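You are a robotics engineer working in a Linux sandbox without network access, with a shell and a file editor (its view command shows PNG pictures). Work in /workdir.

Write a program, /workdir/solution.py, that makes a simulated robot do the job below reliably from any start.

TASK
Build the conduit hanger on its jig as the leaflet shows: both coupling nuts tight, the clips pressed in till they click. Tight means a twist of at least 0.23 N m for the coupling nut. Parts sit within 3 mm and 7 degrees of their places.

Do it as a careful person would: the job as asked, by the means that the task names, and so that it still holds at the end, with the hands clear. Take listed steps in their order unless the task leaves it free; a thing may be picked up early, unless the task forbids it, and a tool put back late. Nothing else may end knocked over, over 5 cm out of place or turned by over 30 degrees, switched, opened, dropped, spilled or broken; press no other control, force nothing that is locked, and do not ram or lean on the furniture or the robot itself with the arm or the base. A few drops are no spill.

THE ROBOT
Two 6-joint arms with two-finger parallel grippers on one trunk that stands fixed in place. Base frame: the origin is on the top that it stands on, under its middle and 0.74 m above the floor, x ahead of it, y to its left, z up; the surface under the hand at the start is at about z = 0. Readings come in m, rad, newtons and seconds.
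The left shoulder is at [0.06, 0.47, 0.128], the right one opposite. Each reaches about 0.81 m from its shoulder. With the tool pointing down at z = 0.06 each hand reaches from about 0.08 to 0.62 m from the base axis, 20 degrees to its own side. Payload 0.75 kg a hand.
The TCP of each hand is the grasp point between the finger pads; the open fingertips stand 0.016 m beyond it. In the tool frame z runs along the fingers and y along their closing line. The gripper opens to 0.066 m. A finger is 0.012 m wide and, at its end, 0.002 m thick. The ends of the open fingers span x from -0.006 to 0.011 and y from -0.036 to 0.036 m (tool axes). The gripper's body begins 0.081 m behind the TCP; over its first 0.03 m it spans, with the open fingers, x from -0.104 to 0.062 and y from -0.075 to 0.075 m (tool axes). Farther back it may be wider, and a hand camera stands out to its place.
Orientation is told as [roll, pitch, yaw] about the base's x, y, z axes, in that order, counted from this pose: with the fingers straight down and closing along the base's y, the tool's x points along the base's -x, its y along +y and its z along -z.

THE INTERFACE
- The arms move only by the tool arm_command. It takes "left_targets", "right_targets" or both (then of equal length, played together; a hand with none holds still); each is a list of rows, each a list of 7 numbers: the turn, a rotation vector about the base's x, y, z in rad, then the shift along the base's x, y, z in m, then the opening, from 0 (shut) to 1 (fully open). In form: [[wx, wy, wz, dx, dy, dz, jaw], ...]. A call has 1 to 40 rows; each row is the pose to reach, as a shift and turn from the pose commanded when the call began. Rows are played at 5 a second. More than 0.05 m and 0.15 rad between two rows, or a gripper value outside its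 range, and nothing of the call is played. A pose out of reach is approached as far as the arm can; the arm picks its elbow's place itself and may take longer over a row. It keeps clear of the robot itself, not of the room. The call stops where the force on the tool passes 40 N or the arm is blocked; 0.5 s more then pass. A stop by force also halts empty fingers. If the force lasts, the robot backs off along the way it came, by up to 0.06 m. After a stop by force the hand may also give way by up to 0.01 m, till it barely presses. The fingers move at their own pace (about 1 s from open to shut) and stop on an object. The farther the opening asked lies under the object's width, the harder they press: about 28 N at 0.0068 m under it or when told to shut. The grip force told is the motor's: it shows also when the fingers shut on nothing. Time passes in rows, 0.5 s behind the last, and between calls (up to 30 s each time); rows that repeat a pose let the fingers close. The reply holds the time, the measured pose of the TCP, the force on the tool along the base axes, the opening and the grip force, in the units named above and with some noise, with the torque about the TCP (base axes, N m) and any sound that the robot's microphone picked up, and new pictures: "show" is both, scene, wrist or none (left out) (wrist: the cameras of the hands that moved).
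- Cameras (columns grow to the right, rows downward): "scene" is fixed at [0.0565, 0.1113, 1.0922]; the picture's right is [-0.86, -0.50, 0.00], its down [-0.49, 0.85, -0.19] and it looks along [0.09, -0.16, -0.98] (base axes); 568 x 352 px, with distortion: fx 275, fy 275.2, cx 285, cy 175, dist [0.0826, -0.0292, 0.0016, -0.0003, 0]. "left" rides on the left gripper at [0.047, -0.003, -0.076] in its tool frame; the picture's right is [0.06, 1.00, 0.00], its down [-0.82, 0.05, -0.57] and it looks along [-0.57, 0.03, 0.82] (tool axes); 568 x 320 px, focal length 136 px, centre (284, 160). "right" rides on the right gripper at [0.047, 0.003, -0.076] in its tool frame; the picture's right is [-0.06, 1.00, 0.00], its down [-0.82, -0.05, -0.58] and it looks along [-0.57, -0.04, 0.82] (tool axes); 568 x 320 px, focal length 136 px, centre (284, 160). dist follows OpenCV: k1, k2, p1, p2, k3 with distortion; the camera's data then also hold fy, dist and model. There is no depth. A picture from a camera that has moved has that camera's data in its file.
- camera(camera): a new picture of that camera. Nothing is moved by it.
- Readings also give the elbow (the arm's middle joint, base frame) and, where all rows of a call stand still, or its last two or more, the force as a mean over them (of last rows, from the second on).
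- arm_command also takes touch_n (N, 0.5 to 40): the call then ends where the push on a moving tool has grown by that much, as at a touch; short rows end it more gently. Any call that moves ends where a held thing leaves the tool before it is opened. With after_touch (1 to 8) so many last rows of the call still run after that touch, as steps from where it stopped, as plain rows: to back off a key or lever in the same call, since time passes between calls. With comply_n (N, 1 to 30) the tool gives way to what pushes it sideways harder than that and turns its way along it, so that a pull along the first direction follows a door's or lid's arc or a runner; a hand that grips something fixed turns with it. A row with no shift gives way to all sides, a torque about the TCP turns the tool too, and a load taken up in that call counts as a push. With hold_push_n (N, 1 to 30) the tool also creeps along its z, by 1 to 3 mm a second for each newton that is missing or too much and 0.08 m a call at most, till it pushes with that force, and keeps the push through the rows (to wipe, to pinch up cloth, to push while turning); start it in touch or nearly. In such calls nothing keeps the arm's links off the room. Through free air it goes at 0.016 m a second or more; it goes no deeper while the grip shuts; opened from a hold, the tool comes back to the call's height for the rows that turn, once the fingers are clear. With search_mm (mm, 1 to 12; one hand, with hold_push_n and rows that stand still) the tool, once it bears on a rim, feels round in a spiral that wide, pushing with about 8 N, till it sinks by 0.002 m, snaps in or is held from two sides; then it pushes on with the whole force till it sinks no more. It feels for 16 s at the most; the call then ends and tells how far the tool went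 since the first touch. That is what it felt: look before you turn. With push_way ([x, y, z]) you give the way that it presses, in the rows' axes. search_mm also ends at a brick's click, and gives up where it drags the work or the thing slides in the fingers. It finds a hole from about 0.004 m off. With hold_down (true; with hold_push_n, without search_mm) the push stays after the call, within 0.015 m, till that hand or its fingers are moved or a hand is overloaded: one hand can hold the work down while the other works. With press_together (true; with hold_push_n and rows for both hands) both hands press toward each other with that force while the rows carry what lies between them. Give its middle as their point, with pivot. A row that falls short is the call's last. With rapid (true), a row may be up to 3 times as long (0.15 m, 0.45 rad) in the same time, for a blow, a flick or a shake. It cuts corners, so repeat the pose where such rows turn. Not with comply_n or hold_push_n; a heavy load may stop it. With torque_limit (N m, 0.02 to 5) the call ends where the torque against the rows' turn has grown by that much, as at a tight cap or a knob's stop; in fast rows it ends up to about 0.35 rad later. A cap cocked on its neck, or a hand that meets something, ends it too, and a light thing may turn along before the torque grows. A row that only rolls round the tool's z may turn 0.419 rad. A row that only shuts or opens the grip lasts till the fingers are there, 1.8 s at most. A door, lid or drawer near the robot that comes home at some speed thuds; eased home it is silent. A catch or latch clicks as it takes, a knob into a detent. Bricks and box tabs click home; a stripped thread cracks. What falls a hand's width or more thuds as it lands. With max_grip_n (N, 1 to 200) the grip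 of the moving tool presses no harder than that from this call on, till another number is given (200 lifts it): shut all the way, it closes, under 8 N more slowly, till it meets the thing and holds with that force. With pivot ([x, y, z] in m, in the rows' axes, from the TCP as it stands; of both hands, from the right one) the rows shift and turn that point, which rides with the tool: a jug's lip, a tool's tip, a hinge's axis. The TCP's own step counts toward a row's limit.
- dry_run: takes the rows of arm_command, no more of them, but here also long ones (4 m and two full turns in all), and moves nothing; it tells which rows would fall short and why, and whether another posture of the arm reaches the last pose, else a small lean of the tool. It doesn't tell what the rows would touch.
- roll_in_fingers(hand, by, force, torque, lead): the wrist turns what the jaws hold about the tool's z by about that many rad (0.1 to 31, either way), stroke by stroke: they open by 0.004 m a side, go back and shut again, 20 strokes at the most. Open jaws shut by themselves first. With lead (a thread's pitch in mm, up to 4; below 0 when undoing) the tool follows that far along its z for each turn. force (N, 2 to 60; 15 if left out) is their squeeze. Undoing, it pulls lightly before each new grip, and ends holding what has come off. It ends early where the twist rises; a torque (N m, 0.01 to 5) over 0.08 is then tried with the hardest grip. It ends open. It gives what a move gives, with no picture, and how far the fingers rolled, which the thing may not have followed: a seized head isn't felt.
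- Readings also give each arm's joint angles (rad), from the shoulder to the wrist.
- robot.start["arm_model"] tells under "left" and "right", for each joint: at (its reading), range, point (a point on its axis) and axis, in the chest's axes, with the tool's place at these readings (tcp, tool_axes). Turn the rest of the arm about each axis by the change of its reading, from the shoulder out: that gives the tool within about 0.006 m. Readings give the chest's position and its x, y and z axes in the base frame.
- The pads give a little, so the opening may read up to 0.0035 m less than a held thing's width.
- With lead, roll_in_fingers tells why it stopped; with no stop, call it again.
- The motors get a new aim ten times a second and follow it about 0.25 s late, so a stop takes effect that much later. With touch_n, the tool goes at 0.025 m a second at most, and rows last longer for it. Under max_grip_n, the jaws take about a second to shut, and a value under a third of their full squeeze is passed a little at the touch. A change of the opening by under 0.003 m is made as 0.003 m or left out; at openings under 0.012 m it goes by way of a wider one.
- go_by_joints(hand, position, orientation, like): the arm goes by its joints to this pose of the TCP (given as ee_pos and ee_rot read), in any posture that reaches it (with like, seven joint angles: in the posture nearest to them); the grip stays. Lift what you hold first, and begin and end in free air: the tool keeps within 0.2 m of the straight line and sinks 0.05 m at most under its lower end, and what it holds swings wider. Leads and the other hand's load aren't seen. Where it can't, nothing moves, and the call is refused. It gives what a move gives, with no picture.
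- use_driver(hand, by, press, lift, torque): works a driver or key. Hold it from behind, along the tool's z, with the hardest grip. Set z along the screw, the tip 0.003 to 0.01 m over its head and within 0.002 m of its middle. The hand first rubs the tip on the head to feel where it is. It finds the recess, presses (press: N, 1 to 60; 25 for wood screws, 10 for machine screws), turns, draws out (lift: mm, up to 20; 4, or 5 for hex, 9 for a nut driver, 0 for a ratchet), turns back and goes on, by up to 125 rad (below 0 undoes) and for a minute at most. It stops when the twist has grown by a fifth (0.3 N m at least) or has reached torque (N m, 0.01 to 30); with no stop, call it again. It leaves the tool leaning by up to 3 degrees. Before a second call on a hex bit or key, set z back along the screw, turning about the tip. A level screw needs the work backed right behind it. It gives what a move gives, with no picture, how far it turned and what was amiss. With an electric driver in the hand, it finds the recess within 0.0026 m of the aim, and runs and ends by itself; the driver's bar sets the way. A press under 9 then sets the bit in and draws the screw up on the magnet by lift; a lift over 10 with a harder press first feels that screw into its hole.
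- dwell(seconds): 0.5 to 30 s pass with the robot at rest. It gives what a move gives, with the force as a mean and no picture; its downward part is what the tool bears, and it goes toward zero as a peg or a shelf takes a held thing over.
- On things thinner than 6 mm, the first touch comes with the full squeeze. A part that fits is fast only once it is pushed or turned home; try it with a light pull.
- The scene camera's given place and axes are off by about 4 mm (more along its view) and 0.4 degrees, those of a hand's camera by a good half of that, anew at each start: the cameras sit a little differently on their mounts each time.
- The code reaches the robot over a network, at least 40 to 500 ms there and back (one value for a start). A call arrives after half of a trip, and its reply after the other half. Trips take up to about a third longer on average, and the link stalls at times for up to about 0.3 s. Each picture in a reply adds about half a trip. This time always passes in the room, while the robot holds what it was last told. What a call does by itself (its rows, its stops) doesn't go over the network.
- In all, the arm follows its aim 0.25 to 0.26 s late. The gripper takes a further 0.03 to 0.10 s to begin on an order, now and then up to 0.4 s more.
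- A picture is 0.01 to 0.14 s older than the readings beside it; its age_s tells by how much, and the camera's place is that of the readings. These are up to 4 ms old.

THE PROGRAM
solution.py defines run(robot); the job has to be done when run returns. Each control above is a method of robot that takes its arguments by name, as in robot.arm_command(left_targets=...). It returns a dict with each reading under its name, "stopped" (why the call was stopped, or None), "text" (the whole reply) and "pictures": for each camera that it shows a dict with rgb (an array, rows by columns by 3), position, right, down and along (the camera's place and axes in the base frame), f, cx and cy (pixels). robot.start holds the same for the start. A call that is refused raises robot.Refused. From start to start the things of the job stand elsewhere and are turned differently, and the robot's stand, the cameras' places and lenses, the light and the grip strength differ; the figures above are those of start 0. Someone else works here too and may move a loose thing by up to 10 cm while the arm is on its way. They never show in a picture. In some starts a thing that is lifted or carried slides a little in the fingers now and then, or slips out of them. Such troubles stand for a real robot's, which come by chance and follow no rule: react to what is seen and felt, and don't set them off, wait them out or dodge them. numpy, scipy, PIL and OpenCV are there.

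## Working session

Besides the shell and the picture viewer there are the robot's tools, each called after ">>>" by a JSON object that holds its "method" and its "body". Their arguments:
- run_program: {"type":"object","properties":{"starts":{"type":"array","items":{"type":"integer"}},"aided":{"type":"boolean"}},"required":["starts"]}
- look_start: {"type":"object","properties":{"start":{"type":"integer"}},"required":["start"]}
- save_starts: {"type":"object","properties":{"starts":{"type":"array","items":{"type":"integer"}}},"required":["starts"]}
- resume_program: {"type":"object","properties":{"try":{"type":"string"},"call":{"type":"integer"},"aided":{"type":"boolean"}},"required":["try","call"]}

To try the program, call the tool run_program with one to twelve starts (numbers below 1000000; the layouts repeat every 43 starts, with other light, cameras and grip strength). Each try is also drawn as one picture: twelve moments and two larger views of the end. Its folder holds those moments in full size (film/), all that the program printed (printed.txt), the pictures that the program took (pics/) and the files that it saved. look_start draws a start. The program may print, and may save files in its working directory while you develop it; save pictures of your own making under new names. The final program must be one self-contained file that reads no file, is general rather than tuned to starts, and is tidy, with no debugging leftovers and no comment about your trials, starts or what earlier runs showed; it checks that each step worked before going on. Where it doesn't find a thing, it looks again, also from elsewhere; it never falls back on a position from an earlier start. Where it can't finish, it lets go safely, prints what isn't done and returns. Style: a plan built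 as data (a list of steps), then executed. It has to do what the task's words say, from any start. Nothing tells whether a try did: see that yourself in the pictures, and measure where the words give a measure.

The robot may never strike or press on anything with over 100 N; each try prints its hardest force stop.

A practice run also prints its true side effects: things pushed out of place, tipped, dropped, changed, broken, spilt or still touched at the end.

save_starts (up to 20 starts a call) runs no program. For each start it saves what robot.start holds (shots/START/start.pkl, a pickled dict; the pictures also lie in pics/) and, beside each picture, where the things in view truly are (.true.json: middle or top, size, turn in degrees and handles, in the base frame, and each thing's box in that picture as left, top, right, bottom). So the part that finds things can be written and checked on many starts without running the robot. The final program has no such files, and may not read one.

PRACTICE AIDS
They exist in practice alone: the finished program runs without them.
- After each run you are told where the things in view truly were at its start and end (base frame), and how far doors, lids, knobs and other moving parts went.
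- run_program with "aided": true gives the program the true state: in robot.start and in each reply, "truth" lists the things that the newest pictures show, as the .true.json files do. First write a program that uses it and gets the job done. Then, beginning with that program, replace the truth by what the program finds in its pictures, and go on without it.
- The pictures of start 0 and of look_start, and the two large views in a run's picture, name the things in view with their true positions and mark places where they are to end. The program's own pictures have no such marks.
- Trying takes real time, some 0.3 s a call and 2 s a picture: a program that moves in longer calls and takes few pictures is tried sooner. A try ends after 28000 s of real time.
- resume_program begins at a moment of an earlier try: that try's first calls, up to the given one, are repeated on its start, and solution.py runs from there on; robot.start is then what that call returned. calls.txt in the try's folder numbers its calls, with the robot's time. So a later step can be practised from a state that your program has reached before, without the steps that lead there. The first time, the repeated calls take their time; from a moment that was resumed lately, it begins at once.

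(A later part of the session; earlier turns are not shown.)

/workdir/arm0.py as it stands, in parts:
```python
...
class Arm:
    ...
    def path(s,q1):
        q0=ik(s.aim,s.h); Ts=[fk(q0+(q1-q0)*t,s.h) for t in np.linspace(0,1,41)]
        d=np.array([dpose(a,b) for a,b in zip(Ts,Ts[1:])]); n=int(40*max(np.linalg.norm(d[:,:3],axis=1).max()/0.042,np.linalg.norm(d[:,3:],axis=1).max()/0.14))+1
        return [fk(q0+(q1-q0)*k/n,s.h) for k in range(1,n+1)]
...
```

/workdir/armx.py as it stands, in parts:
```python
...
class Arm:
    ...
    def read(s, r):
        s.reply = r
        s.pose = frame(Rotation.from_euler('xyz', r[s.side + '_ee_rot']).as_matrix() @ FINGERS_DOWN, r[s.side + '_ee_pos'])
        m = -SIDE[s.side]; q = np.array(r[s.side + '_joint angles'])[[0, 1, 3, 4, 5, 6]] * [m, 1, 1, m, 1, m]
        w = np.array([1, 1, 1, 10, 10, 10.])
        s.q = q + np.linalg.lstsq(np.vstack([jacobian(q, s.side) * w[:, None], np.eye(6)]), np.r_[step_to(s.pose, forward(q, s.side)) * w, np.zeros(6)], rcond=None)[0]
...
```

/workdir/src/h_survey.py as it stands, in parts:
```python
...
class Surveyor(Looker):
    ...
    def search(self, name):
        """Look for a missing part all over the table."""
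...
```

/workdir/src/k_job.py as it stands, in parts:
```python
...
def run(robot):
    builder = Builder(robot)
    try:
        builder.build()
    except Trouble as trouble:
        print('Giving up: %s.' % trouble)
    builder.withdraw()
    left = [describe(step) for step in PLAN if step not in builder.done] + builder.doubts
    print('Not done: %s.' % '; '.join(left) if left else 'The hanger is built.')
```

```bash
cd /workdir; cut -c1-330 runs/022_start0/printed.txt | head -230
```

```text
jig 0.64 0.56 178; jig 0.54 0.48 158; jig 0.64 0.73 404; jig 0.68 0.70 571; jig 0.06 0.09 68; jig 0.70 0.76 146; jig 0.41 0.46 88; jig 0.52 0.49 464; jig 0.56 0.73 427; jig 0.00 0.00 0; leaflet 0.38 [604 82] -4.5
0.74 [-9.2 1.3 1.5]; 0.77 [0.9 -1.3 0.3]; 0.67 [-0.8 -0.3 0.2]; 0.71 [-0.6 0.6 -0.2]; 0.67 [0.5 0.4 -0.4]; 0.81 [-0.2 -0.3 0.2]; 0.70 [-0.1 -0.0 0.1]; 0.71 [0.4 0.3 -0.3]; [-6.0 -1.3 4.5 -23 41 7.0]
0.72 [2.8 2.5 -0.1]; 0.73 [-0.6 0.4 -1.6]; 0.66 [0.2 0.0 0.6]; 0.67 [-0.2 0.3 -0.3]; 0.72 [0.9 -0.4 -0.4]; 0.64 [0.3 0.2 0.3]; 0.75 [0.2 -0.4 0.1]; 0.69 [-0.2 0.2 0.3]; [-10.0 5.5 -13 -16 6.2 -33]
leaflet 0.38 [606 78] -4.5
 spot strut 1.43 0.00 [128 85 11]
 spot strut 0.63 0.30 [-81 -263 11]
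 spot strut 0.42 0.00 [43 -671 11]
 spot saddle washer 1.51 0.00 [394 120 8.2]
 spot saddle washer 1.62 0.00 [263 327 8.5]
 spot square washer 1.37 0.00 [364 246 17]
 spot square washer 1.45 0.00 [392 312 17]
 spot small clip 1.28 0.00 [276 -209 11]
 spot small clip 1.17 0.00 [177 -390 12]
 spot large clip 0.94 0.00 [478 -211 12]
 spot large clip 0.98 0.00 [416 -308 13]
 spot bolt 1.20 0.00 [213 427 24]
 spot coupling nut 1.12 0.00 [260 -425 9.0]
 spot bolt 1.22 0.00 [311 415 24]
 spot bolt 0.87 0.30 [449 -274 6.7]
 spot coupling nut 0.56 0.30 [233 -658 8.5]
 spot coupling nut 0.78 0.00 [404 50 9.1]
 spot bolt 0.44 0.30 [161 -653 6.4]
 spot coupling nut 0.52 0.30 [-56 396 8.3]
 spot bolt 0.42 0.00 [379 177 24]
str 1.8 1.8; sad 0.0 0.0; sad 1.0 1.0; squ 0.0 0.0; squ 1.0 1.0; sma 0.3 0.3; sma 0.4 0.4; lar 1.0 1.0; lar 1.0 1.0; bol 0.0 0.0; bol 0.0 0.0; cou 1.0 1.0; cou 0.0 0.0; 
== step 0 bolt call 41 t 153 cpu 53
 study bolt rest 0 1.26 [60 61 61] [-0.0 -0.2 -21 0.0 0.0 0.0] [311 415 24] [0.1 0.2 -0.0]
   truth [309 420  24] 68.0 0 mine [311 415 24]
 take left pitch 0 w 10 final 0.63 70 [-7.5 0.1 -0.2 -0.0] short [-0.3 1.0 -0.0] push -0 gap 8.0 N 28
  held 0.52 0.58 31 [-5.0 -81 8.6 -2.2 0.1 -1.1] seat 0.67 227 [0.1 0.4 0.2 0.1]
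  held 0.76 0.74 33 [-0.4 12 0.2 0.1 0.0 -0.2] seat 0.54 211 [-0.1 0.5 0.2 0.2]
h0.9 h0.3 lower 0.9 aimed -0.8 push 2>10 [-0.3 -1.8 -0.2]
   truth [280 175  42] 149.0 0 mine [279 170 42]
  sits 0.74 0.84 56 [4.7 22 -20 -0.4 0.2 -0.1]

== step 1 bolt call 61 t 226 cpu 56
 study bolt rest 0 1.34 [67 67 67] [-1.1 1.3 7.6 -0.0 -0.0 -0.0] [213 427 24] [-0.2 0.2 0.1]
   truth [211 431  24] 157.0 0 mine [213 427 24]
 take left pitch -15 w 10 final 0.59 53 [1.0 -0.3 -0.4 -0.0] short [-0.2 0.4 0.6] push 2 gap 8.0 N 28
  held 0.63 0.63 19 [-0.7 -19 -0.2 -1.1 -0.0 -0.3] seat 0.71 163 [0.0 -0.1 -0.4 -0.0]
  held 0.64 0.64 19 [1.2 30 0.1 0.1 0.0 -0.3] seat 0.66 171 [0.1 -0.1 -0.5 -0.1]
h1.3 h1.6 h1.3 h0.7 h0.8 h0.5 lower 3.3 aimed -0.9 push 2>10 [1.5 0.4 -0.3]
   truth [280 -75  42] -90.0 0 mine [275 -81 42]
  sits 0.69 0.74 51 [3.8 1.6 -8.4 0.1 0.3 -0.1]

== step 2 square washer call 82 t 277 cpu 59
 study square washer rest 0 1.43 [61 62 62] [-0.7 0.1 0.3 0.0 -0.0 0.0] [364 246 17] [0.2 -0.3 0.4]
   truth [364 252  17] -112.0 0 mine [364 246 17]
 take left pitch -15 w 41 final 0.65 111 [7.7 -0.8 0.5 -0.1] short [0.6 1.2 -0.1] push 2 gap 40.6 N 28
  held 0.73 0.74 123 [-0.1 -23 2.7 0.3 -0.1 -1.0] seat 0.60 89 [-0.1 -0.1 0.3 -0.0]
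  held 0.76 0.76 123 [1.3 -4.7 1.0 -0.0 -0.0 0.0] seat 0.56 89 [-0.1 0.1 0.5 0.0]
h0.4 lower -0.7 aimed -2.2 push 0>7 [3.0 -0.2 -0.3]
   truth [280 174  27] -90.0 0 mine [279 170 27]
  sits 0.84 0.86 94 [0.8 -0.2 3.9 -0.3 -0.5 0.2]

== step 3 square washer call 106 t 333 cpu 64
 study square washer rest 0 1.49 [66 66 66] [0.1 0.8 0.3 0.0 0.0 0.0] [392 313 18] [-0.4 0.7 0.5]
   truth [391 319  17] -112.0 0 mine [392 313 18]
 take left pitch 15 w 41 final 0.68 125 [-2.9 0.1 -0.4 -0.3] short [-0.6 1.2 -0.3] push 2 gap 40.3 N 28
  held 0.72 0.73 144 [-0.6 -3.6 3.2 -0.1 -0.0 -0.0] seat 0.68 243 [0.0 -0.0 0.3 -0.3]
  held 0.70 0.71 147 [1.1 4.0 1.2 0.1 0.0 -0.0] seat 0.67 237 [0.0 -0.2 0.3 -0.2]
h1.1 h1.5 h0.3 h1.1 h1.1 h0.9 lower -1.1 aimed -1.8 push 1>8 [-0.8 0.8 -0.6]
   truth [281 -75  27] -180.0 0 mine [275 -80 27]
  sits 0.77 0.67 87 [0.8 0.1 -1.8 0.5 0.6 0.1]

== step 4 strut call 134 t 394 cpu 68
 study strut rest 0 1.40 [72 72 72] [1.9 5.1 -0.4 -0.0 0.0 0.1] [128 85 10] [-0.1 0.1 -1.1]
   truth [131  88  11] -98.0 0 mine [128 85 10]
 take left pitch 30 w 41 final 0.84 427 [0.7 0.1 0.4 0.2] short [-0.4 1.2 -0.4] push 1 gap 40.9 N 28
  held 0.51 0.52 388 [-2.3 -14 2.1 0.1 0.0 -0.2] seat 0.47 16 [1.8 0.7 0.1 -0.1]
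  held 0.54 0.54 388 [-1.3 -1.4 -0.0 -0.0 0.1 -0.0] seat 0.33 38 [1.5 0.6 -0.0 -0.0]
h0.8 h0.8 h1.0 h0.4 lower 0.1 aimed -3.9 push -3>8 [1.7 -0.8 -0.6]
   truth [280  49  41] -90.0 0 mine [277 45 41]
  sits 0.80 0.80 410 [1.0 -1.7 -0.5 -0.7 -0.3 0.4]

== step 5 saddle washer call 158 t 452 cpu 74
 study saddle washer rest 0 1.55 [69 70 70] [1.5 -1.1 0.1 0.0 0.0 -0.0] [394 120 8.4] [0.1 0.3 0.1]
   truth [396 126   8] -161.0 0 mine [394 120 8.4]
 take left pitch 0 w 52 final 0.68 164 [1.7 -0.3 -0.6 -0.0] short [0.9 -1.1 -0.3] push 2 gap 51.8 N 28
  held 0.65 0.64 200 [1.6 -0.9 1.1 0.5 -0.0 -0.1] seat 0.68 405 [0.2 0.0 -0.2 0.6]
  held 0.59 0.59 204 [0.2 0.9 0.4 0.0 0.0 -0.1] seat 0.66 450 [0.1 -0.4 -0.2 0.6]
h0.2 lower -0.4 aimed -2.2 push 1>10 [-0.4 0.3 -0.7]
   truth [280 174  49] 90.0 0 mine [278 170 49]
  sits 0.63 0.65 141 [1.1 -0.3 -0.7 0.5 -0.8 -0.0]

== step 6 saddle washer call 178 t 502 cpu 78
 study saddle washer rest 0 1.44 [57 58 58] [0.5 1.2 0.5 -0.0 0.0 0.0] [263 327 8.5] [-0.3 0.6 -0.1]
   truth [262 332   8] 40.0 0 mine [263 327 8.5]
 take left pitch 15 w 52 final 0.70 167 [0.6 -0.2 -0.6 -0.2] short [-0.3 -0.0 0.4] push 2 gap 51.8 N 28
  held 0.71 0.72 199 [3.6 -1.0 0.3 0.3 -0.0 -0.5] seat 0.75 293 [-1.1 -0.3 -0.5 0.4]
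  held 0.62 0.63 204 [0.6 -1.2 0.8 -0.0 -0.0 -0.0] seat 0.77 247 [0.4 -0.1 -0.5 0.6]
h1.5 h0.3 lower -0.3 aimed -3.6 push -0>6 [-0.1 0.3 -0.6]
   truth [281 -76  49] -90.0 0 mine [275 -80 49]
  sits 0.76 0.78 138 [1.7 -0.1 0.4 0.6 -0.8 -0.1]

== step 7 coupling nut call 199 t 554 cpu 84
 study coupling nut rest 1 0.61 [52 55 55] [0.4 0.2 46 1.6 -1.9 -4.2] [404 51 9.1] [-0.8 2.1 4.3]
   truth [407  57   9] -84.0 90 mine [404 51 9.1]
 take left pitch -37 w 20  0.46 108 [-1.5 0.2 -0.4 -0.0] short [0.0 0.2 0.3] push 1 gap 18.5 N 28
  held 0.39 0.44 112 [0.5 -3.7 -0.9 -1.6 -0.1 -0.6] h1.2 lower -0.0 aimed -2.2 push 3>18 [2.6 0.7 -1.1]
  left 0.49 [3.3 0.5 -1.3 0.1]
   truth [160 322  15] 31.0 180 mine [161 319 15]
 take left pitch -0 w 17 final 0.66 76 [-2.8 0.1 -0.4 0.1] short [0.1 -0.8 -0.0] push 2 gap 16.1 N 28
  held 0.65 0.65 75 [-0.4 5.0 0.2 0.4 -0.0 -0.6] seat 0.76 334 [-1.4 0.3 -1.5 0.5]
  held 0.65 0.63 74 [1.2 2.2 1.2 0.3 -0.1 -0.4] seat 0.76 324 [-0.7 0.2 -1.3 0.7]
h0.8 h1.3 h1.0 h0.2 lower 0.5 aimed -1.9 push 1>12 [-1.3 0.4 -0.4]
[5.2 0.04 3] h0.5 g16.1 [10.5 0.03 8] h0.7 g16.1 [15.7 0.03 6] h0.6 g16.1 [20.9 0.06 8] h0.1 g16.1 [26.1 0.03 7] h0.2 g16.1 [31.4 0.04 6] h0.5 g16.1 {#271 stopped in row 13 (left hand): the torque grew by the amount asked; the commanded pose is now the measured one} [34.8 -0.16 2] 
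h0.2 g16.1 0.17/16.1 0.22/16.1 0.29/16.1 0.28/16.1 0.31/16.4 0.34/16.4 0.40/16.4 0.38/16.4 0.39/16.4 0.39/16.8 back -0.06/16.4
h0.5 g16.4 0.36/16.4 0.39/16.4 0.39/16.8 back 0.06/16.4
The twist on the coupling nut at -125 mm came to 0.35 N m.
   truth [280 175  72] 100.0 180 mine [279 169 72]
  sits 0.66 0.65 75 [-1.1 -0.3 12 -0.5 1.2 -0.1]

== step 8 coupling nut call 304 t 794 cpu 91
 study coupling nut rest 1 1.06 [56 58 58] [0.1 -1.0 -0.4 -0.0 0.0 -0.1] [261 -425 8.0] [0.8 0.3 -1.0]
   truth [ 269 -420    9] -135.0 90 mine [261 -425 8.0]
 take right pitch -37 w 20  0.35 99 [-0.5 -0.4 -0.1 -0.0] short [-0.3 0.1 0.1] push 2 gap 18.5 N 28
  held 0.42 0.55 74 [-7.1 0.1 5.5 -0.3 0.1 -0.4] h0.9 lower 0.8 aimed -2.6 push 2>9 [4.5 -0.6 2.2]
  left 0.49 [3.1 -0.4 2.5 0.6]
 take right pitch -0 w 17 final 0.66 73 [2.6 0.3 -1.2 0.1] short [-0.1 -0.9 0.8] push 2 gap 16.1 N 28
  held 0.61 0.60 76 [1.6 -7.9 0.2 -0.8 0.2 -0.6] seat 0.69 754 [-1.5 -0.9 -0.7 0.9]
  held 0.62 0.57 75 [-0.9 -4.4 -0.2 -0.1 0.1 -0.0] seat 0.70 754 [-2.0 -1.1 -0.8 1.0]
h1.1 h0.7 lower -0.9 aimed -7.7 push 2>11 [-2.3 0.5 0.8]
[5.2 0.07 7] h0.4 g16.1 [10.5 0.04 3] h0.3 g16.1 [15.7 0.03 3] h0.3 g16.1 [20.9 -0.01 1] h0.9 g16.1 [26.1 -0.01 2] h1.4 h0.9 g16.1 [31.4 0.04 6] h0.4 g16.1 {#375 stopped in row 14 (right hand): the torque grew by the amount asked; the commanded pose is now the measured one} [35.1 -0.29 -3] 
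h0.7 h0.4 g16.1 0.11/16.1 0.28/16.1 0.30/16.1 0.35/16.4 0.31/16.4 0.30/16.8 0.32/16.8 0.38/17.1 back 0.07/16.4
h0.6 g16.4 0.38/16.8 0.35/16.8 0.30/17.1 0.31/17.1 0.35/17.5 back 0.04/17.1
The twist on the coupling nut at +125 mm came to 0.33 N m.
   truth [280 -75  72] 86.0 180 mine [274 -81 73]
  sits 0.41 0.57 83 [-4.9 1.1 124 1.0 0.3 0.9]

== step 9 small clip call 409 t 1020 cpu 98
 study small clip rest 1 1.28 [55 55 55] [0.2 -0.1 -1.3 -0.0 -0.0 0.0] [277 -209 11] [0.1 0.3 0.1]
   truth [ 283 -204   11] -102.0 90 mine [277 -209 11]
 take right pitch -0 w 31  0.61 165 [7.2 -0.0 -0.2 0.1] short [0.4 -0.9 -0.8] push 2 gap 29.7 N 28
  held 0.43 0.45 195 [8.3 -85 1.9 -0.5 0.0 2.2] h2.2 lower -0.2 aimed -4.3 push 1>8 [1.2 0.7 -0.5]
  left 0.57 [5.4 1.7 -0.4 0.2]
   truth [407 -94  11] -179.0 90 mine [402 -100 11]
 take left pitch 45 w 31 final 0.53 145 [8.6 0.4 0.3 0.1] short [-1.2 -0.1 0.3] push 1 gap 29.7 N 28
  held 0.57 0.58 138 [0.5 16 3.8 0.4 -0.1 -0.2] seat 0.64 192 [2.0 -1.2 -0.7 0.4]
  held 0.59 0.61 137 [1.0 4.9 2.6 0.2 -0.0 -0.2] seat 0.63 234 [-0.6 -1.2 -0.7 0.5]
h0.5 lower 2.2 aimed -0.1 push 1>9 [4.7 0.4 0.3]
10 14 17 {#439 heard: snap} 20 snap
   truth [279 124  61] -90.0 0 mine [277 119 62]
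  sits 0.68 0.67 136 [0.9 -0.0 2.8 -0.4 0.2 0.4]

== step 10 large clip call 442 t 1105 cpu 104
 study large clip rest 1 0.85 [24 45 45] [7.4 248 79 -0.9 -0.3 2.3] [478 -211 15] [-0.5 -1.1 2.6]
   truth [ 484 -204   16] 31.0 97 mine [478 -211 15]
 take right pitch 50 w 38  0.49 156 [9.5 -1.2 1.0 0.4] short [0.2 0.1 1.2] push -1 gap 36.0 N 28
  held 0.66 0.68 170 [4.3 17 -7.6 -0.0 0.1 -1.3] h0.6 lower -0.7 aimed -3.0 push 2>4 [-2.3 1.2 1.2]
  left 0.50 [-19 1.3 0.7 -0.3]
   truth [ 485 -204   20] 180.0 1 mine [479 -211 20]
 take right pitch 15 w 22 final 0.59 145 [4.5 -0.2 -0.6 -0.2] short [0.2 0.1 -0.1] push 1 gap 21.3 N 29
  held 0.45 0.45 159 [-1.0 62 8.3 0.8 0.1 -0.6] seat 0.79 291 [-1.9 -0.9 -0.8 0.3]
  held 0.38 0.39 158 [0.3 -31 3.6 -1.0 0.1 0.4] seat 0.71 268 [-1.5 -1.0 -0.2 0.7]
h0.6 lower -0.8 aimed -4.9 push 1>13 [1.1 0.0 0.9]
12 15 16 18 17 19 {#477 heard: snap} 17 snap
   truth [280  75  64] -90.0 0 mine [276 70 65]
  sits 0.67 0.77 126 [16 -2.1 1.1 0.3 0.7 -1.1]

== step 11 large clip call 480 t 1207 cpu 113
 study large clip rest 1 0.84 [19 38 39] [186 -218 -71 0.8 3.7 -6.9] [417 -307 14] [-0.5 -1.6 1.8]
   truth [ 424 -301   14] 132.0 74 mine [417 -307 14]
 take right pitch -29 w 38  0.42 170 [4.6 0.6 -0.3 -0.4] short [0.5 0.6 0.9] push -1 gap 36.0 N 29
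  held 0.59 0.61 176 [-6.5 -6.3 8.4 -0.3 0.4 1.0] h1.0 lower -0.9 aimed -3.1 push 2>6 [-1.8 -0.5 0.2]
  left 0.58 [7.6 0.5 1.4 -0.7]
   truth [ 424 -299   20] 1.0 0 mine [417 -306 20]
 take right pitch -0 w 22 final 0.54 121 [-9.2 -0.6 0.7 0.1] short [0.9 0.1 -0.4] push 2 gap 21.3 N 27
  held 0.55 0.57 150 [-3.8 85 3.0 1.9 0.1 -0.4] seat 0.80 277 [-2.5 -0.8 -0.6 0.3]
  held 0.44 0.40 151 [0.6 13 0.4 0.6 -0.0 -0.3] seat 0.76 317 [-2.1 -0.7 -0.6 0.8]
h1.6 h1.5 h1.0 h0.8 h0.8 h0.4 lower 5.6 aimed 3.5 push 2>13 [-4.0 0.6 0.9]
  held 0.41 0.38 151 [-0.1 1.1 -0.6 0.1 0.0 -0.1] seat 0.77 315 [-3.7 -0.8 -0.5 0.5]
h0.5 lower 5.6 aimed 3.5 push 2>10 [1.3 0.0 -0.1]
  held 0.43 0.43 150 [1.4 -2.0 -1.1 -0.1 -0.0 0.1] seat 0.76 319 [-4.0 -0.5 -0.6 0.6]
h0.6 lower 3.8 aimed 2.7 push 2>11 [5.6 0.1 -0.5]
  held 0.41 0.41 152 [-0.4 11 -0.7 0.5 -0.0 -0.2] seat 0.76 313 [-3.8 -0.8 -0.6 0.3]
h0.3 lower 6.0 aimed 4.0 push 1>9 [1.8 -0.1 -0.7]
  held 0.42 0.42 151 [0.7 -6.5 0.1 -0.3 -0.0 0.2] seat 0.77 314 [-3.5 -0.4 -0.3 0.8]
h2.2 h0.7 lower 5.4 aimed 1.7 push 2>12 [-0.0 0.3 1.3]
  held 0.44 0.42 152 [-1.9 -0.0 -1.0 0.1 0.0 -0.2] seat 0.76 314 [-3.8 -0.6 -0.6 0.6]
h0.7 h0.9 h0.8 h0.1 lower 5.6 aimed 1.6 push 2>13 [-1.7 -0.2 0.4]
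  held 0.44 0.47 147 [0.9 3.8 2.4 -0.4 0.0 0.1] seat 0.77 313 [-3.2 -0.7 -0.6 0.7]
h0.4 lower 5.6 aimed 0.7 push 2>14 [0.5 0.3 0.4]
  held 0.40 0.45 152 [1.1 12 -0.2 0.5 0.0 -0.2] seat 0.76 315 [-3.2 -0.6 -0.7 0.8]
h0.9 h0.5 lower 4.5 aimed -1.6 push 2>12 [2.3 0.9 0.6]
  held 0.44 0.44 151 [0.3 -8.7 1.0 -0.3 -0.0 0.1] seat 0.76 319 [-3.5 -0.6 -0.4 0.9]
h1.3 h0.6 lower 5.4 aimed 3.2 push 2>13 [-1.7 -0.5 -0.2]
  held 0.41 0.41 152 [2.5 5.4 -0.3 0.1 -0.0 -0.1] seat 0.77 315 [-3.8 -0.5 -0.5 0.5]
h0.8 h1.2 h0.6 lower 6.0 aimed 1.1 push 2>14 [-1.0 1.3 0.1]
Trouble with the large clip at +25 mm: the large clip would not go in.

== step 11 large clip call 567 t 1395 cpu 124
  held 0.59 0.60 152 [-0.5 2.5 2.9 0.2 0.1 -0.1] h0.8 lower 1.1 aimed -1.5 push 2>11 [-0.4 0.0 1.1]
  left 0.71 [5.3 -3.0 0.4 0.3]
   truth [201   5  20] -179.0 0 mine [197 0.4 21]
 take left pitch 0 w 22 final 0.50 122 [-6.0 -1.0 0.6 0.0] short [0.1 0.7 -0.5] push 1 gap 21.3 N 27
  held 0.52 0.55 155 [-0.7 27 -2.2 1.8 0.1 -1.4] seat 0.68 149 [-1.5 -0.5 0.0 0.4]
  held 0.60 0.57 152 [-1.3 60 2.2 0.4 -0.0 1.1] seat 0.63 151 [-1.8 -0.8 0.4 0.5]
h2.0 h1.0 h1.1 h0.7 lower 5.9 aimed 4.8 push 1>12 [0.0 0.5 -0.4]
  held 0.55 0.55 154 [-1.7 22 1.3 0.9 0.1 -0.4] seat 0.67 138 [-2.4 -0.7 0.3 0.4]
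h1.0 h0.8 h1.2 h1.9 h0.6 lower 4.7 aimed 0.7 push 3>14 [2.1 1.1 1.3]
  held 0.53 0.53 154 [-0.3 -4.3 0.2 0.1 0.0 -0.1] seat 0.66 138 [-1.6 -0.5 0.1 0.5]
h0.8 h1.0 h0.7 lower 6.7 aimed 3.9 push 1>11 [1.2 0.7 -0.7]
  held 0.53 0.55 154 [-0.2 -15 -0.6 -0.6 -0.0 0.1] seat 0.64 145 [-1.2 -0.9 -0.1 0.7]
h0.5 lower 4.9 aimed 1.3 push 2>14 [1.2 0.5 0.5]
  held 0.52 0.52 155 [0.1 24 1.2 0.9 0.0 -0.3] seat 0.67 139 [-2.1 -0.6 0.3 0.2]
h0.1 lower 6.2 aimed 2.2 push 1>11 [-3.4 1.1 -0.7]
  held 0.49 0.46 154 [-0.5 -16 -0.7 -0.6 0.0 0.3] seat 0.65 141 [-2.3 -0.7 0.3 0.5]
h0.7 h1.6 h1.5 h0.2 lower 6.5 aimed 3.5 push 1>12 [-2.8 -0.1 -0.7]
  held 0.51 0.52 152 [0.1 -3.3 -0.0 -0.4 -0.0 0.2] seat 0.66 141 [-1.9 -0.5 0.3 0.4]
h0.2 lower 0.5 aimed -2.8 push 1>11 [0.8 0.9 -0.2]
12 16 18 {#636 heard: snap} 20 snap
   truth [280  24  64] 90.0 0 mine [276 20 64]
  sits 0.66 0.67 134 [0.9 -0.1 -3.4 -0.2 -0.3 -0.2]

== step 12 small clip call 639 t 1547 cpu 130
 study small clip rest 1 1.32 [57 57 57] [-0.3 -0.3 -1.8 0.0 -0.1 0.0] [177 -390 11] [-0.0 0.1 -0.2]
   truth [ 186 -386   11] -65.0 90 mine [177 -390 11]
 take right pitch -30 w 31  0.58 149 [-0.2 0.5 -0.0 0.1] short [0.1 0.1 -0.0] push 1 gap 29.7 N 28
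  held 0.47 0.47 145 [-0.6 1.3 -1.6 0.4 0.2 0.6] h1.6 lower -0.4 aimed -3.2 push 1>8 [-0.8 -0.8 1.3]
  left 0.57 [-4.1 -0.8 1.6 0.2]
   truth [404 -92  11] -179.0 90 mine [399 -98 11]
 take left pitch 45 w 31  0.51 145 [15 0.5 0.5 0.1] short [-0.0 0.9 1.0] push 1 gap 29.7 N 28
  held 0.54 0.53 137 [-1.6 11 3.1 0.7 -0.1 -0.8] h0.7 h1.3 lower 1.9 aimed -4.0 push 2>5 [2.7 0.5 -1.3]
  left 0.57 [5.0 0.7 -1.7 0.4]
   truth [405 -93  18] 1.0 0 mine [400 -100 18]
 take right pitch -0 w 22 final 0.70 128 [-2.7 -0.3 0.6 0.1] short [-0.3 -0.3 0.5] push 2 gap 21.7 N 28
  held 0.68 0.69 134 [0.4 -5.1 -2.1 0.2 0.2 -0.7] seat 0.71 149 [-3.0 -0.3 -0.2 -0.2]
  held 0.55 0.56 135 [1.5 3.2 -1.1 0.1 0.0 0.1] seat 0.75 113 [-3.2 -0.6 -0.6 0.2]
h0.7 h0.4 lower 6.7 aimed 4.5 push 1>8 [-2.3 -0.0 0.5]
```

View /workdir/runs/022_start0/film.png

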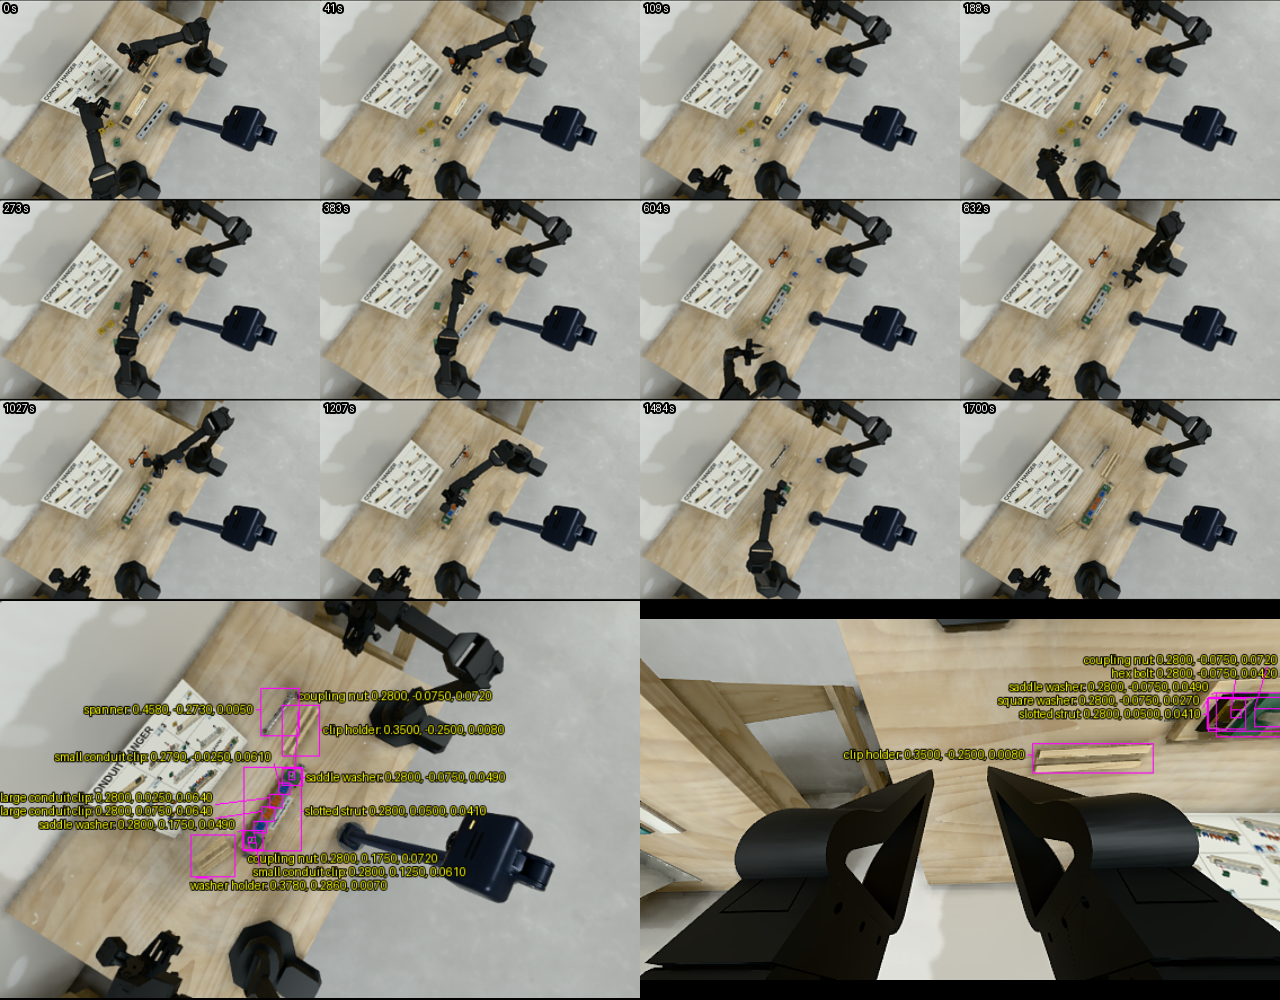

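```bash
cd /workdir; cat > summ.py <<'E'
"""summ.py RUN...: compact view of runs"""
import sys,re,glob,os
def text(d):
    f=d+'/notes.txt'; return open(f if os.path.exists(f) else d+'/printed.txt').read()
for pat in sys.argv[1:]:
  for d in sorted(glob.glob('/workdir/runs/%s*'%pat),key=lambda d:int(d.split('start')[1])):
    t=text(d); parts=re.split(r'\n== step ',t); out=[]; extra=[]
    for p in parts[1:]:
        k,call=p.split()[0],re.search(r'call (\d+)',p).group(1)
        takes=''.join(m[0][0].upper() for m in re.findall(r' take (left|right)( )',p)); pecks=len(re.findall(r'seat \d',p))-1
        st=[float(x) for x in re.findall(r' study [a-z ]+ rest \d (-?[\d.]+)',p)]
        s='%s:%s'%(k,takes)+('x%d'%pecks if pecks>1 else '')+('(s%.2f)'%min(st) if st and min(st)<.8 else '')
        m=re.search(r'\[([\d.]+) \S+ \S+\] *\n',p); tw=re.search(r'came to ([\d.]+)',p)
        if tw: s+='[%s %s]'%(m and m.group(1),tw.group(1))
        out.append(s)
        for l in p.split('\n'):
            for m in re.findall(r'\{#\d+ (?!heard: snap|stopped in row \d+ \(\w+ hand\): the torque)[^}]*\}',l): extra.append('   %s@%s %s'%(k,call,m[:130]))
            m=re.search(r'(Trouble with[^:]*:|Giving|Not done|Traceback|could not).*',l)
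            if m: extra.append('   %s@%s %s'%(k,call,re.sub(r'Trouble with[^:]*: ','T ',m.group(0))[:130]))
    N=re.findall(r' N (\d+)',t); pre=[l[:150] for l in parts[0].split('\n') if re.search('left out|again|aside|Giving|Traceback|\{#',l)]
    print(os.path.basename(d),'BUILT' if 'hanger is built' in t else 'FAILED','N',sorted(N)[len(N)//2] if N else '',re.findall(r'end call.*',t),'aside%d'%parts[0].count(' take ')); print('  ',' '.join(out)); 
    for l in pre+extra: print(l)
E
python summ.py 022; grep -n "twist\|/16\.\|^\[5" runs/022_start3/printed.txt runs/022_start8/printed.txt | cut -c26-400
```

```text
022_start0 BUILT N 28 ['end call 699 t 1700 cpu 141'] aside0
   0:L 1:L 2:L 3:L 4:L 5:L 6:L 7:LL(s0.61)[404 0.35] 8:RR[0.8 0.33] 9:RL 10:RR 11:RRx10 11:Lx7 12:RLRx2
   11@480 T the large clip would not go in.
022_start3 BUILT N 23 ['end call 681 t 1549 cpu 161'] aside0
   0:L 1:L 2:L 3:L 4:L 5:L 6:L 6:(s0.14) 6:LR 7:RLL(s0.65)[412 0.32] 8:RR[0.1 0.33] 9:RLRx2 10:RR 11:RLR 12:RR
   6@178 T the saddle washer has moved.
   6@181 T no saddle washer lies where one was seen.
022_start5 FAILED N 26 ['end call 223 t 626 cpu 103'] aside0
   0:L 1:R 1:R 2:L 3:LR(s0.76) 3:(s0.01) 3:L 3:L 3:L 3:L 3:L 3:L 3:
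   1@61 T the fingers did not close well on the bolt.
   3@116 T the square washer has moved.
   3@133 T no square washer lies where one was seen.
   3@138 T no grip brings the square washer to its place.
   3@155 T no grip brings the square washer to its place.
   3@172 T no grip brings the square washer to its place.
   3@185 T no grip brings the square washer to its place.
   3@197 T no grip brings the square washer to its place.
   3@209 T no grip brings the square washer to its place.
   3@221 Giving up: the square washer at +125 mm did not work out.
   3@221 Not done: the square washer at +125 mm; the strut at +0 mm; the saddle washer at -125 mm; the saddle washer at +125 mm; the coupli
022_start8 BUILT N 25 ['end call 741 t 1719 cpu 191'] aside0
   0:L 1:Lx3 2:L 3:L 4:L 5:L 6:L 7:L 7:LLL(s0.78)[0.8 0.38] 8:RR(s0.66) 8:R[240 0.34] 9:RL 9:Lx2 10:RL 11:RLL(s0.78) 12:RL 12:R
   7@235 T the coupling nut has moved.
   8@364 T the nut is not in line with the wrist.
   9@532 T the small clip has moved.
   12@678 T the fingers did not close well on the small clip.
xt:126:[5.2 -0.00 5] h0.3 g16.1 [10.5 0.04 7] h1.0 g16.1 [15.7 0.01 5] h1.4 h0.5 g16.1 [20.9 0.02 7] h0.9 g16.1 [26.2 0.04 6] h0.8 g16.1 [31.4 0.05 5] h0.2 g16.1 {#312 stopped in row 15 (left hand): the torque grew by the amount asked; the commanded pose is now the measured one} [35.1 -0.21 0] 
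xt:127:h2.1 h0.9 g16.4 0.06/16.4 0.26/16.1 0.32/16.4 0.33/16.4 0.30/16.8 0.36/16.8 0.34/17.1 back 0.08/16.8
xt:128:h0.8 g16.8 0.27/16.8 0.27/17.1 0.27/17.5 0.29/17.5 0.27/17.8 back 0.02/17.8
xt:129:h0.8 g17.8 0.21/17.8 0.22/17.8 0.23/18.2 0.19/18.2 0.20/18.5 0.19/18.5 0.12/18.5 0.19/18.5 0.14/18.5 0.14/18.5 0.15/18.5 0.09/18.5 0.05/18.5 0.07/18.5 0.08/18.2 0.03/18.2 0.01/17.8 0.01/17.8 -0.06/17.5 -0.02/17.1 -0.12/16.8 0.01/16.4 0.09/16.4 0.14/16.1 0.25/16.1 0.23/16.4 0.34/16.4 0.35/16.4 0.33/16.8 back 0.08/16.8
xt:130:The twist on the coupling nut at -125 mm came to 0.32 N m.
xt:147:[5.2 0.06 4] h0.7 g16.1 [10.5 0.01 1] h1.1 g16.1 [15.7 0.01 4] h1.1 g16.4 [20.9 0.02 5] h1.6 h0.5 g16.4 [26.2 0.02 6] h0.6 g16.1 [31.4 0.05 5] h1.2 g16.1 {#454 stopped in row 15 (right hand): the torque grew by the amount asked; the commanded pose is now the measured one} [35.1 -0.29 0] 
xt:148:h2.0 h1.1 g16.4 0.03/16.4 0.09/16.1 0.25/16.1 0.28/16.4 0.28/16.8 0.36/16.8 0.33/17.1 back -0.00/16.4
xt:149:h1.6 h0.6 g16.4 0.30/16.4 0.27/16.4 0.28/16.8 0.34/16.8 0.30/17.1 0.35/17.5 back 0.04/17.1
xt:150:The twist on the coupling nut at +125 mm came to 0.33 N m.
xt:124:[5.2 0.03 0] h1.5 h0.7 g16.2 [10.5 -0.01 6] h1.1 g16.2 [15.7 0.02 4] h1.3 h0.8 g16.2 [20.9 0.01 2] h0.8 g16.2 [26.2 0.05 3] h0.1 g16.2 [31.4 -0.02 4] h0.4 g16.2 {#328 stopped in row 14 (left hand): the torque grew by the amount asked; the commanded pose is now the measured one} [35.0 -0.27 0] 
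xt:125:h3.3 h1.7 h1.5 h1.8 h0.7 g16.6 0.16/16.2 0.31/16.2 0.31/16.2 0.32/16.6 0.41/16.6 0.38/16.6 back 0.04/16.6
xt:126:h1.4 h2.3 h1.2 g16.6 0.34/16.6 0.32/16.6 0.35/16.9 0.30/17.3 0.30/17.3 0.32/17.6 back 0.07/17.6
xt:127:The twist on the coupling nut at -125 mm came to 0.38 N m.
xt:153:[5.2 0.03 10] h1.7 h0.3 g16.2 [10.4 0.02 8] h2.2 h1.3 h1.1 g16.2 [15.7 0.00 9] h1.4 h1.4 h0.7 h1.0 h0.4 g16.2 [20.9 0.04 2] h1.2 g16.2 [26.1 0.02 11] h2.4 h0.7 g16.2 [31.4 0.01 4] h0.7 g16.2 {#455 stopped in row 14 (right hand): the torque grew by the amount asked; the commanded pose is now the measured one} [35.0 -0.29 0] 
xt:154:h4.1 h1.1 h2.4 h1.7 h1.5 h1.3 g16.2 0.11/16.2 0.23/16.2 0.27/16.2 0.28/16.2 0.27/16.6 0.30/16.6 0.31/16.9 0.26/17.3 back 0.07/17.3
xt:156:h1.3 h1.0 g18.4 0.24/18.4 0.22/18.4 0.20/18.4 0.22/18.4 0.17/18.7 0.11/18.7 0.12/18.7 0.11/18.4 0.12/18.4 0.01/18.4 0.06/18.4 0.02/18.4 0.03/18.0 -0.02/17.6 -0.00/17.6 -0.06/17.3 -0.05/17.3 -0.09/16.9 -0.14/16.6 -0.06/16.2 0.12/16.2 0.24/16.2 0.34/16.6 0.38/16.6 0.35/16.6 0.28/16.9 0.32/17.3 back 0.05/16.6
xt:157:The twist on the coupling nut at +125 mm came to 0.34 N m./workdir/summ.py:20: SyntaxWarning: invalid escape sequence '\{'
  N=re.findall(r' N (\d+)',t); pre=[l[:150] for l in parts[0].split('\n') if re.search('left out|again|aside|Giving|Traceback|\{#',l)]
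```

```bash
cd /workdir; cut -c1-260 runs/022_start5/printed.txt | head -85
```

```text
jig 0.55 0.39 292; jig 0.54 0.28 481; jig 0.53 0.38 546; jig 0.16 0.12 88; jig 0.00 0.00 0; jig 0.53 0.29 354; jig 0.45 0.29 428; jig 0.55 0.33 518; jig 0.21 0.11 64; jig 0.00 0.00 0; leaflet 0.37 [546 -52] 6.0
0.38 [-3.5 -3.5 -1.0]; 0.47 [1.6 0.7 -1.9]; 0.31 [0.0 5.2 1.8]; 0.21 [-0.3 -0.3 -1.4]; 0.28 [-0.5 -0.1 -0.5]; 0.40 [-0.1 -0.2 -0.1]; 0.33 [-1.3 -0.5 -1.4]; 0.38 [0.5 -0.4 -0.7]; [4.3 6.1 -9.7 23 -17 72]
0.26 [2.8 1.5 0.7]; 0.43 [-2.3 1.2 0.5]; 0.36 [-0.0 -0.9 -0.2]; 0.41 [0.5 -1.7 -0.4]; 0.32 [-1.9 -2.3 -0.4]; 0.34 [0.6 -0.6 -0.6]; 0.37 [-0.2 -0.2 -0.5]; 0.41 [-0.7 -0.7 -1.1]; [4.0 1.7 3.2 14 5.6 -7.2]
leaflet 0.37 [546 -56] 4.5
 spot strut 1.20 0.00 [272 -62 11]
 spot strut 0.33 0.00 [20 672 12]
 spot strut 0.24 0.00 [362 -331 11]
 spot saddle washer 1.12 0.00 [350 231 8.3]
 spot saddle washer 1.21 0.00 [364 -62 7.6]
 spot square washer 1.15 0.00 [272 167 17]
 spot square washer 1.08 0.00 [265 239 17]
 spot small clip 0.91 0.00 [292 -524 11]
 spot small clip 0.86 0.00 [230 -399 11]
 spot large clip 0.95 0.00 [360 -197 11]
 spot large clip 0.69 0.00 [22 -309 12]
 spot bolt 1.11 0.00 [106 86 24]
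 spot coupling nut 1.02 0.00 [41 -78 7.9]
 spot coupling nut 0.96 0.00 [21 -141 8.0]
 spot bolt 0.89 0.00 [354 115 24]
 spot coupling nut 0.64 0.30 [375 -401 8.3]
 spot coupling nut 0.43 0.30 [141 658 8.8]
 spot coupling nut 0.18 0.30 [-81 477 15]
 spot coupling nut 0.16 0.00 [-7.4 146 8.9]
 spot bolt 0.20 0.30 [-78 -479 24]
str 1.0 1.0; sad 1.0 1.0; sad 1.0 1.0; squ 1.0 1.0; squ 1.0 1.0; sma 0.3 0.3; sma 1.0 1.0; lar 1.0 1.0; lar 2.7 2.7; bol 0.2 0.2; cou 2.9 5.2; cou 1.5 3.7; bol 0.0 0.0; 
== step 0 bolt call 41 t 147 cpu 61
 study bolt rest 0 1.26 [49 48 48] [-1.5 0.3 -4.6 0.1 -0.0 0.0] [106 85 24] [0.1 -0.4 0.0]
   truth [105  84  24] 108.0 0 mine [106 85 24]
 take left pitch -30 w 10 final 0.53 74 [-7.0 -0.1 0.6 -0.1] short [-0.5 -1.2 0.0] push 2 gap 8.3 N 26
  held 0.67 0.70 14 [0.8 14 0.1 -0.6 0.0 0.0] seat 0.52 96 [-0.2 0.4 -0.3 -0.4]
  held 0.70 0.83 12 [1.6 -5.2 -5.9 -0.8 0.1 1.2] seat 0.56 124 [-0.1 0.4 -0.3 -0.6]
h0.8 h1.5 h0.4 h1.1 h0.4 lower 2.7 aimed 0.2 push 0>8 [-3.3 -0.4 -0.5]
   truth [180  75  42] 86.0 0 mine [182 77 41]
  sits 0.52 0.60 56 [11 6.5 -41 -0.0 -0.1 0.9]

== step 1 bolt call 61 t 212 cpu 63
 study bolt rest 0 0.91 [32 32 32] [-0.6 0.6 -2.5 -0.0 0.0 -0.1] [354 114 23] [-0.6 -0.3 -0.6]
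   truth [354 111  24] -65.0 0 mine [354 114 23]
 take right pitch 30 w 10 final 0.37 93 [-3.1 1.3 0.9 0.1] short [-3.7 -0.3 -2.6] push -1 gap 23.8 N 0
Trouble with the bolt at +125 mm: the fingers did not close well on the bolt.

== step 1 bolt call 70 t 241 cpu 66
 study bolt rest 0 0.95 [35 33 33] [-0.3 1.0 8.9 -0.0 0.0 0.0] [354 115 24] [-1.2 -0.6 0.8]
   truth [354 111  24] -65.0 0 mine [354 115 24]
 take right pitch -30 w 10 final 0.28 66 [4.0 -0.1 -0.4 -0.0] short [1.0 -0.2 -0.8] push 2 gap 8.3 N 26
  held 0.65 0.67 15 [0.7 -4.8 0.5 -0.6 -0.0 -0.4] seat 0.46 129 [0.1 0.2 0.0 -0.3]
  held 0.69 0.69 19 [0.4 -4.0 -0.0 -0.1 0.0 -0.2] seat 0.53 142 [0.2 -0.0 0.3 -0.3]
h0.8 h0.7 lower 3.5 aimed 2.0 push 2>8 [0.7 -0.1 0.0]
   truth [ 180 -175   42] -31.0 0 mine [183 -173 42]
  sits 0.63 0.61 61 [-0.2 1.7 -1.3 -0.0 -0.0 -0.0]

== step 2 square washer call 87 t 288 cpu 70
 study square washer rest 0 1.26 [45 45 45] [1.2 0.2 1.0 -0.0 0.0 -0.0] [272 166 16] [0.4 -0.9 -0.9]
   truth [271 164  17] -86.0 0 mine [272 166 16]
 take left pitch -15 w 41 final 0.46 116 [-3.1 -0.5 0.3 -0.1] short [-0.4 0.3 0.3] push 2 gap 40.3 N 26
  held 0.58 0.58 122 [-0.3 -9.0 0.9 0.8 0.1 -1.1] seat 0.34 88 [-0.0 0.8 0.1 -0.0]
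  held 0.57 0.57 122 [0.1 -0.8 -0.1 0.1 0.0 -0.2] seat 0.44 91 [0.1 0.0 0.2 0.0]
h1.1 h1.3 h0.4 lower -2.4 aimed -6.2 push 1>11 [0.2 0.4 -0.8]
   truth [181  75  27] -180.0 0 mine [181 77 27]
  sits 0.74 0.77 98 [-0.1 -0.5 3.6 0.5 -0.5 1.0]

== step 3 square washer call 116 t 354 cpu 74
 study square washer rest 0 0.76 [32 35 35] [-1.1 1.0 -0.8 -0.1 0.1 1.0] [266 238 15] [1.1 -0.9 -2.6]
   truth [266 236  17] -85.0 0 mine [266 238 15]
 take left pitch -0 w 41  0.41 134 [3.8 0.3 0.1 -0.1] short [-0.5 0.0 0.6] push -1 gap 40.3 N 26
  held 0.41 0.42 154 [-2.7 13 -1.9 0.2 0.2 -0.1] h0.4 lower -1.3 aimed -3.3 push 1>10 [1.3 0.8 -0.4]
  left 0.43 [-6.3 0.5 -0.7 -0.4]
   truth [360  36   3] -1.0 0 mine [360 39 2.6]
 take right pitch -15 w 41 final 0.00 110 [0.1 -0.0 0.0 0.0] Trouble with the square washer at +125 mm: the square washer has moved.

== step 3 square washer call 133 t 402 cpu 79
 study square washer rest 0 0.01 [0.5 0.5 0.5] [0.0 -0.0 -4.3 -0.0 -0.0 -0.1] [346 53 19] [-14 14 16]
 spot square washer 0.65 0.00 [383 125 15]
Trouble with the square washer at +125 mm: no square washer lies where one was seen.

== step 3 square washer call 138 t 422 cpu 84
 study square washer rest 0 1.27 [47 47 47] [-0.6 1.2 -0.4 0.0 0.0 -0.1] [386 132 1.5] [3.4 6.4 -14]
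   truth [386 128   3] -2.0 0 mine [386 132 1.5]
 study saddle washer rest 0 1.13 [35 36 36] [2.9 0.8 0.1 0.0 0.0 -0.1] [351 231 6.9] [0.4 -0.5 -1.3]
   truth [351 228   8] 85.0 0 mine [351 231 6.9]
 take left pitch 0 w 52  0.45 166 [-3.5 -0.2 0.6 -0.2] short [-0.5 0.2 0.1] push 2 gap 51.8 N 26
  held 0.50 0.50 198 [-1.5 12 0.0 -0.1 0.1 1.3] h0.7 lower -0.6 aimed -2.9 push 1>8 [-4.2 -0.6 -0.2]
  left 0.50 [-2.2 -1.3 -0.2 -0.3]
   truth [159 218   8] -1.0 0 mine [159 220 7.7]
Trouble with the square washer at +125 mm: no grip brings the square washer to its place.
```

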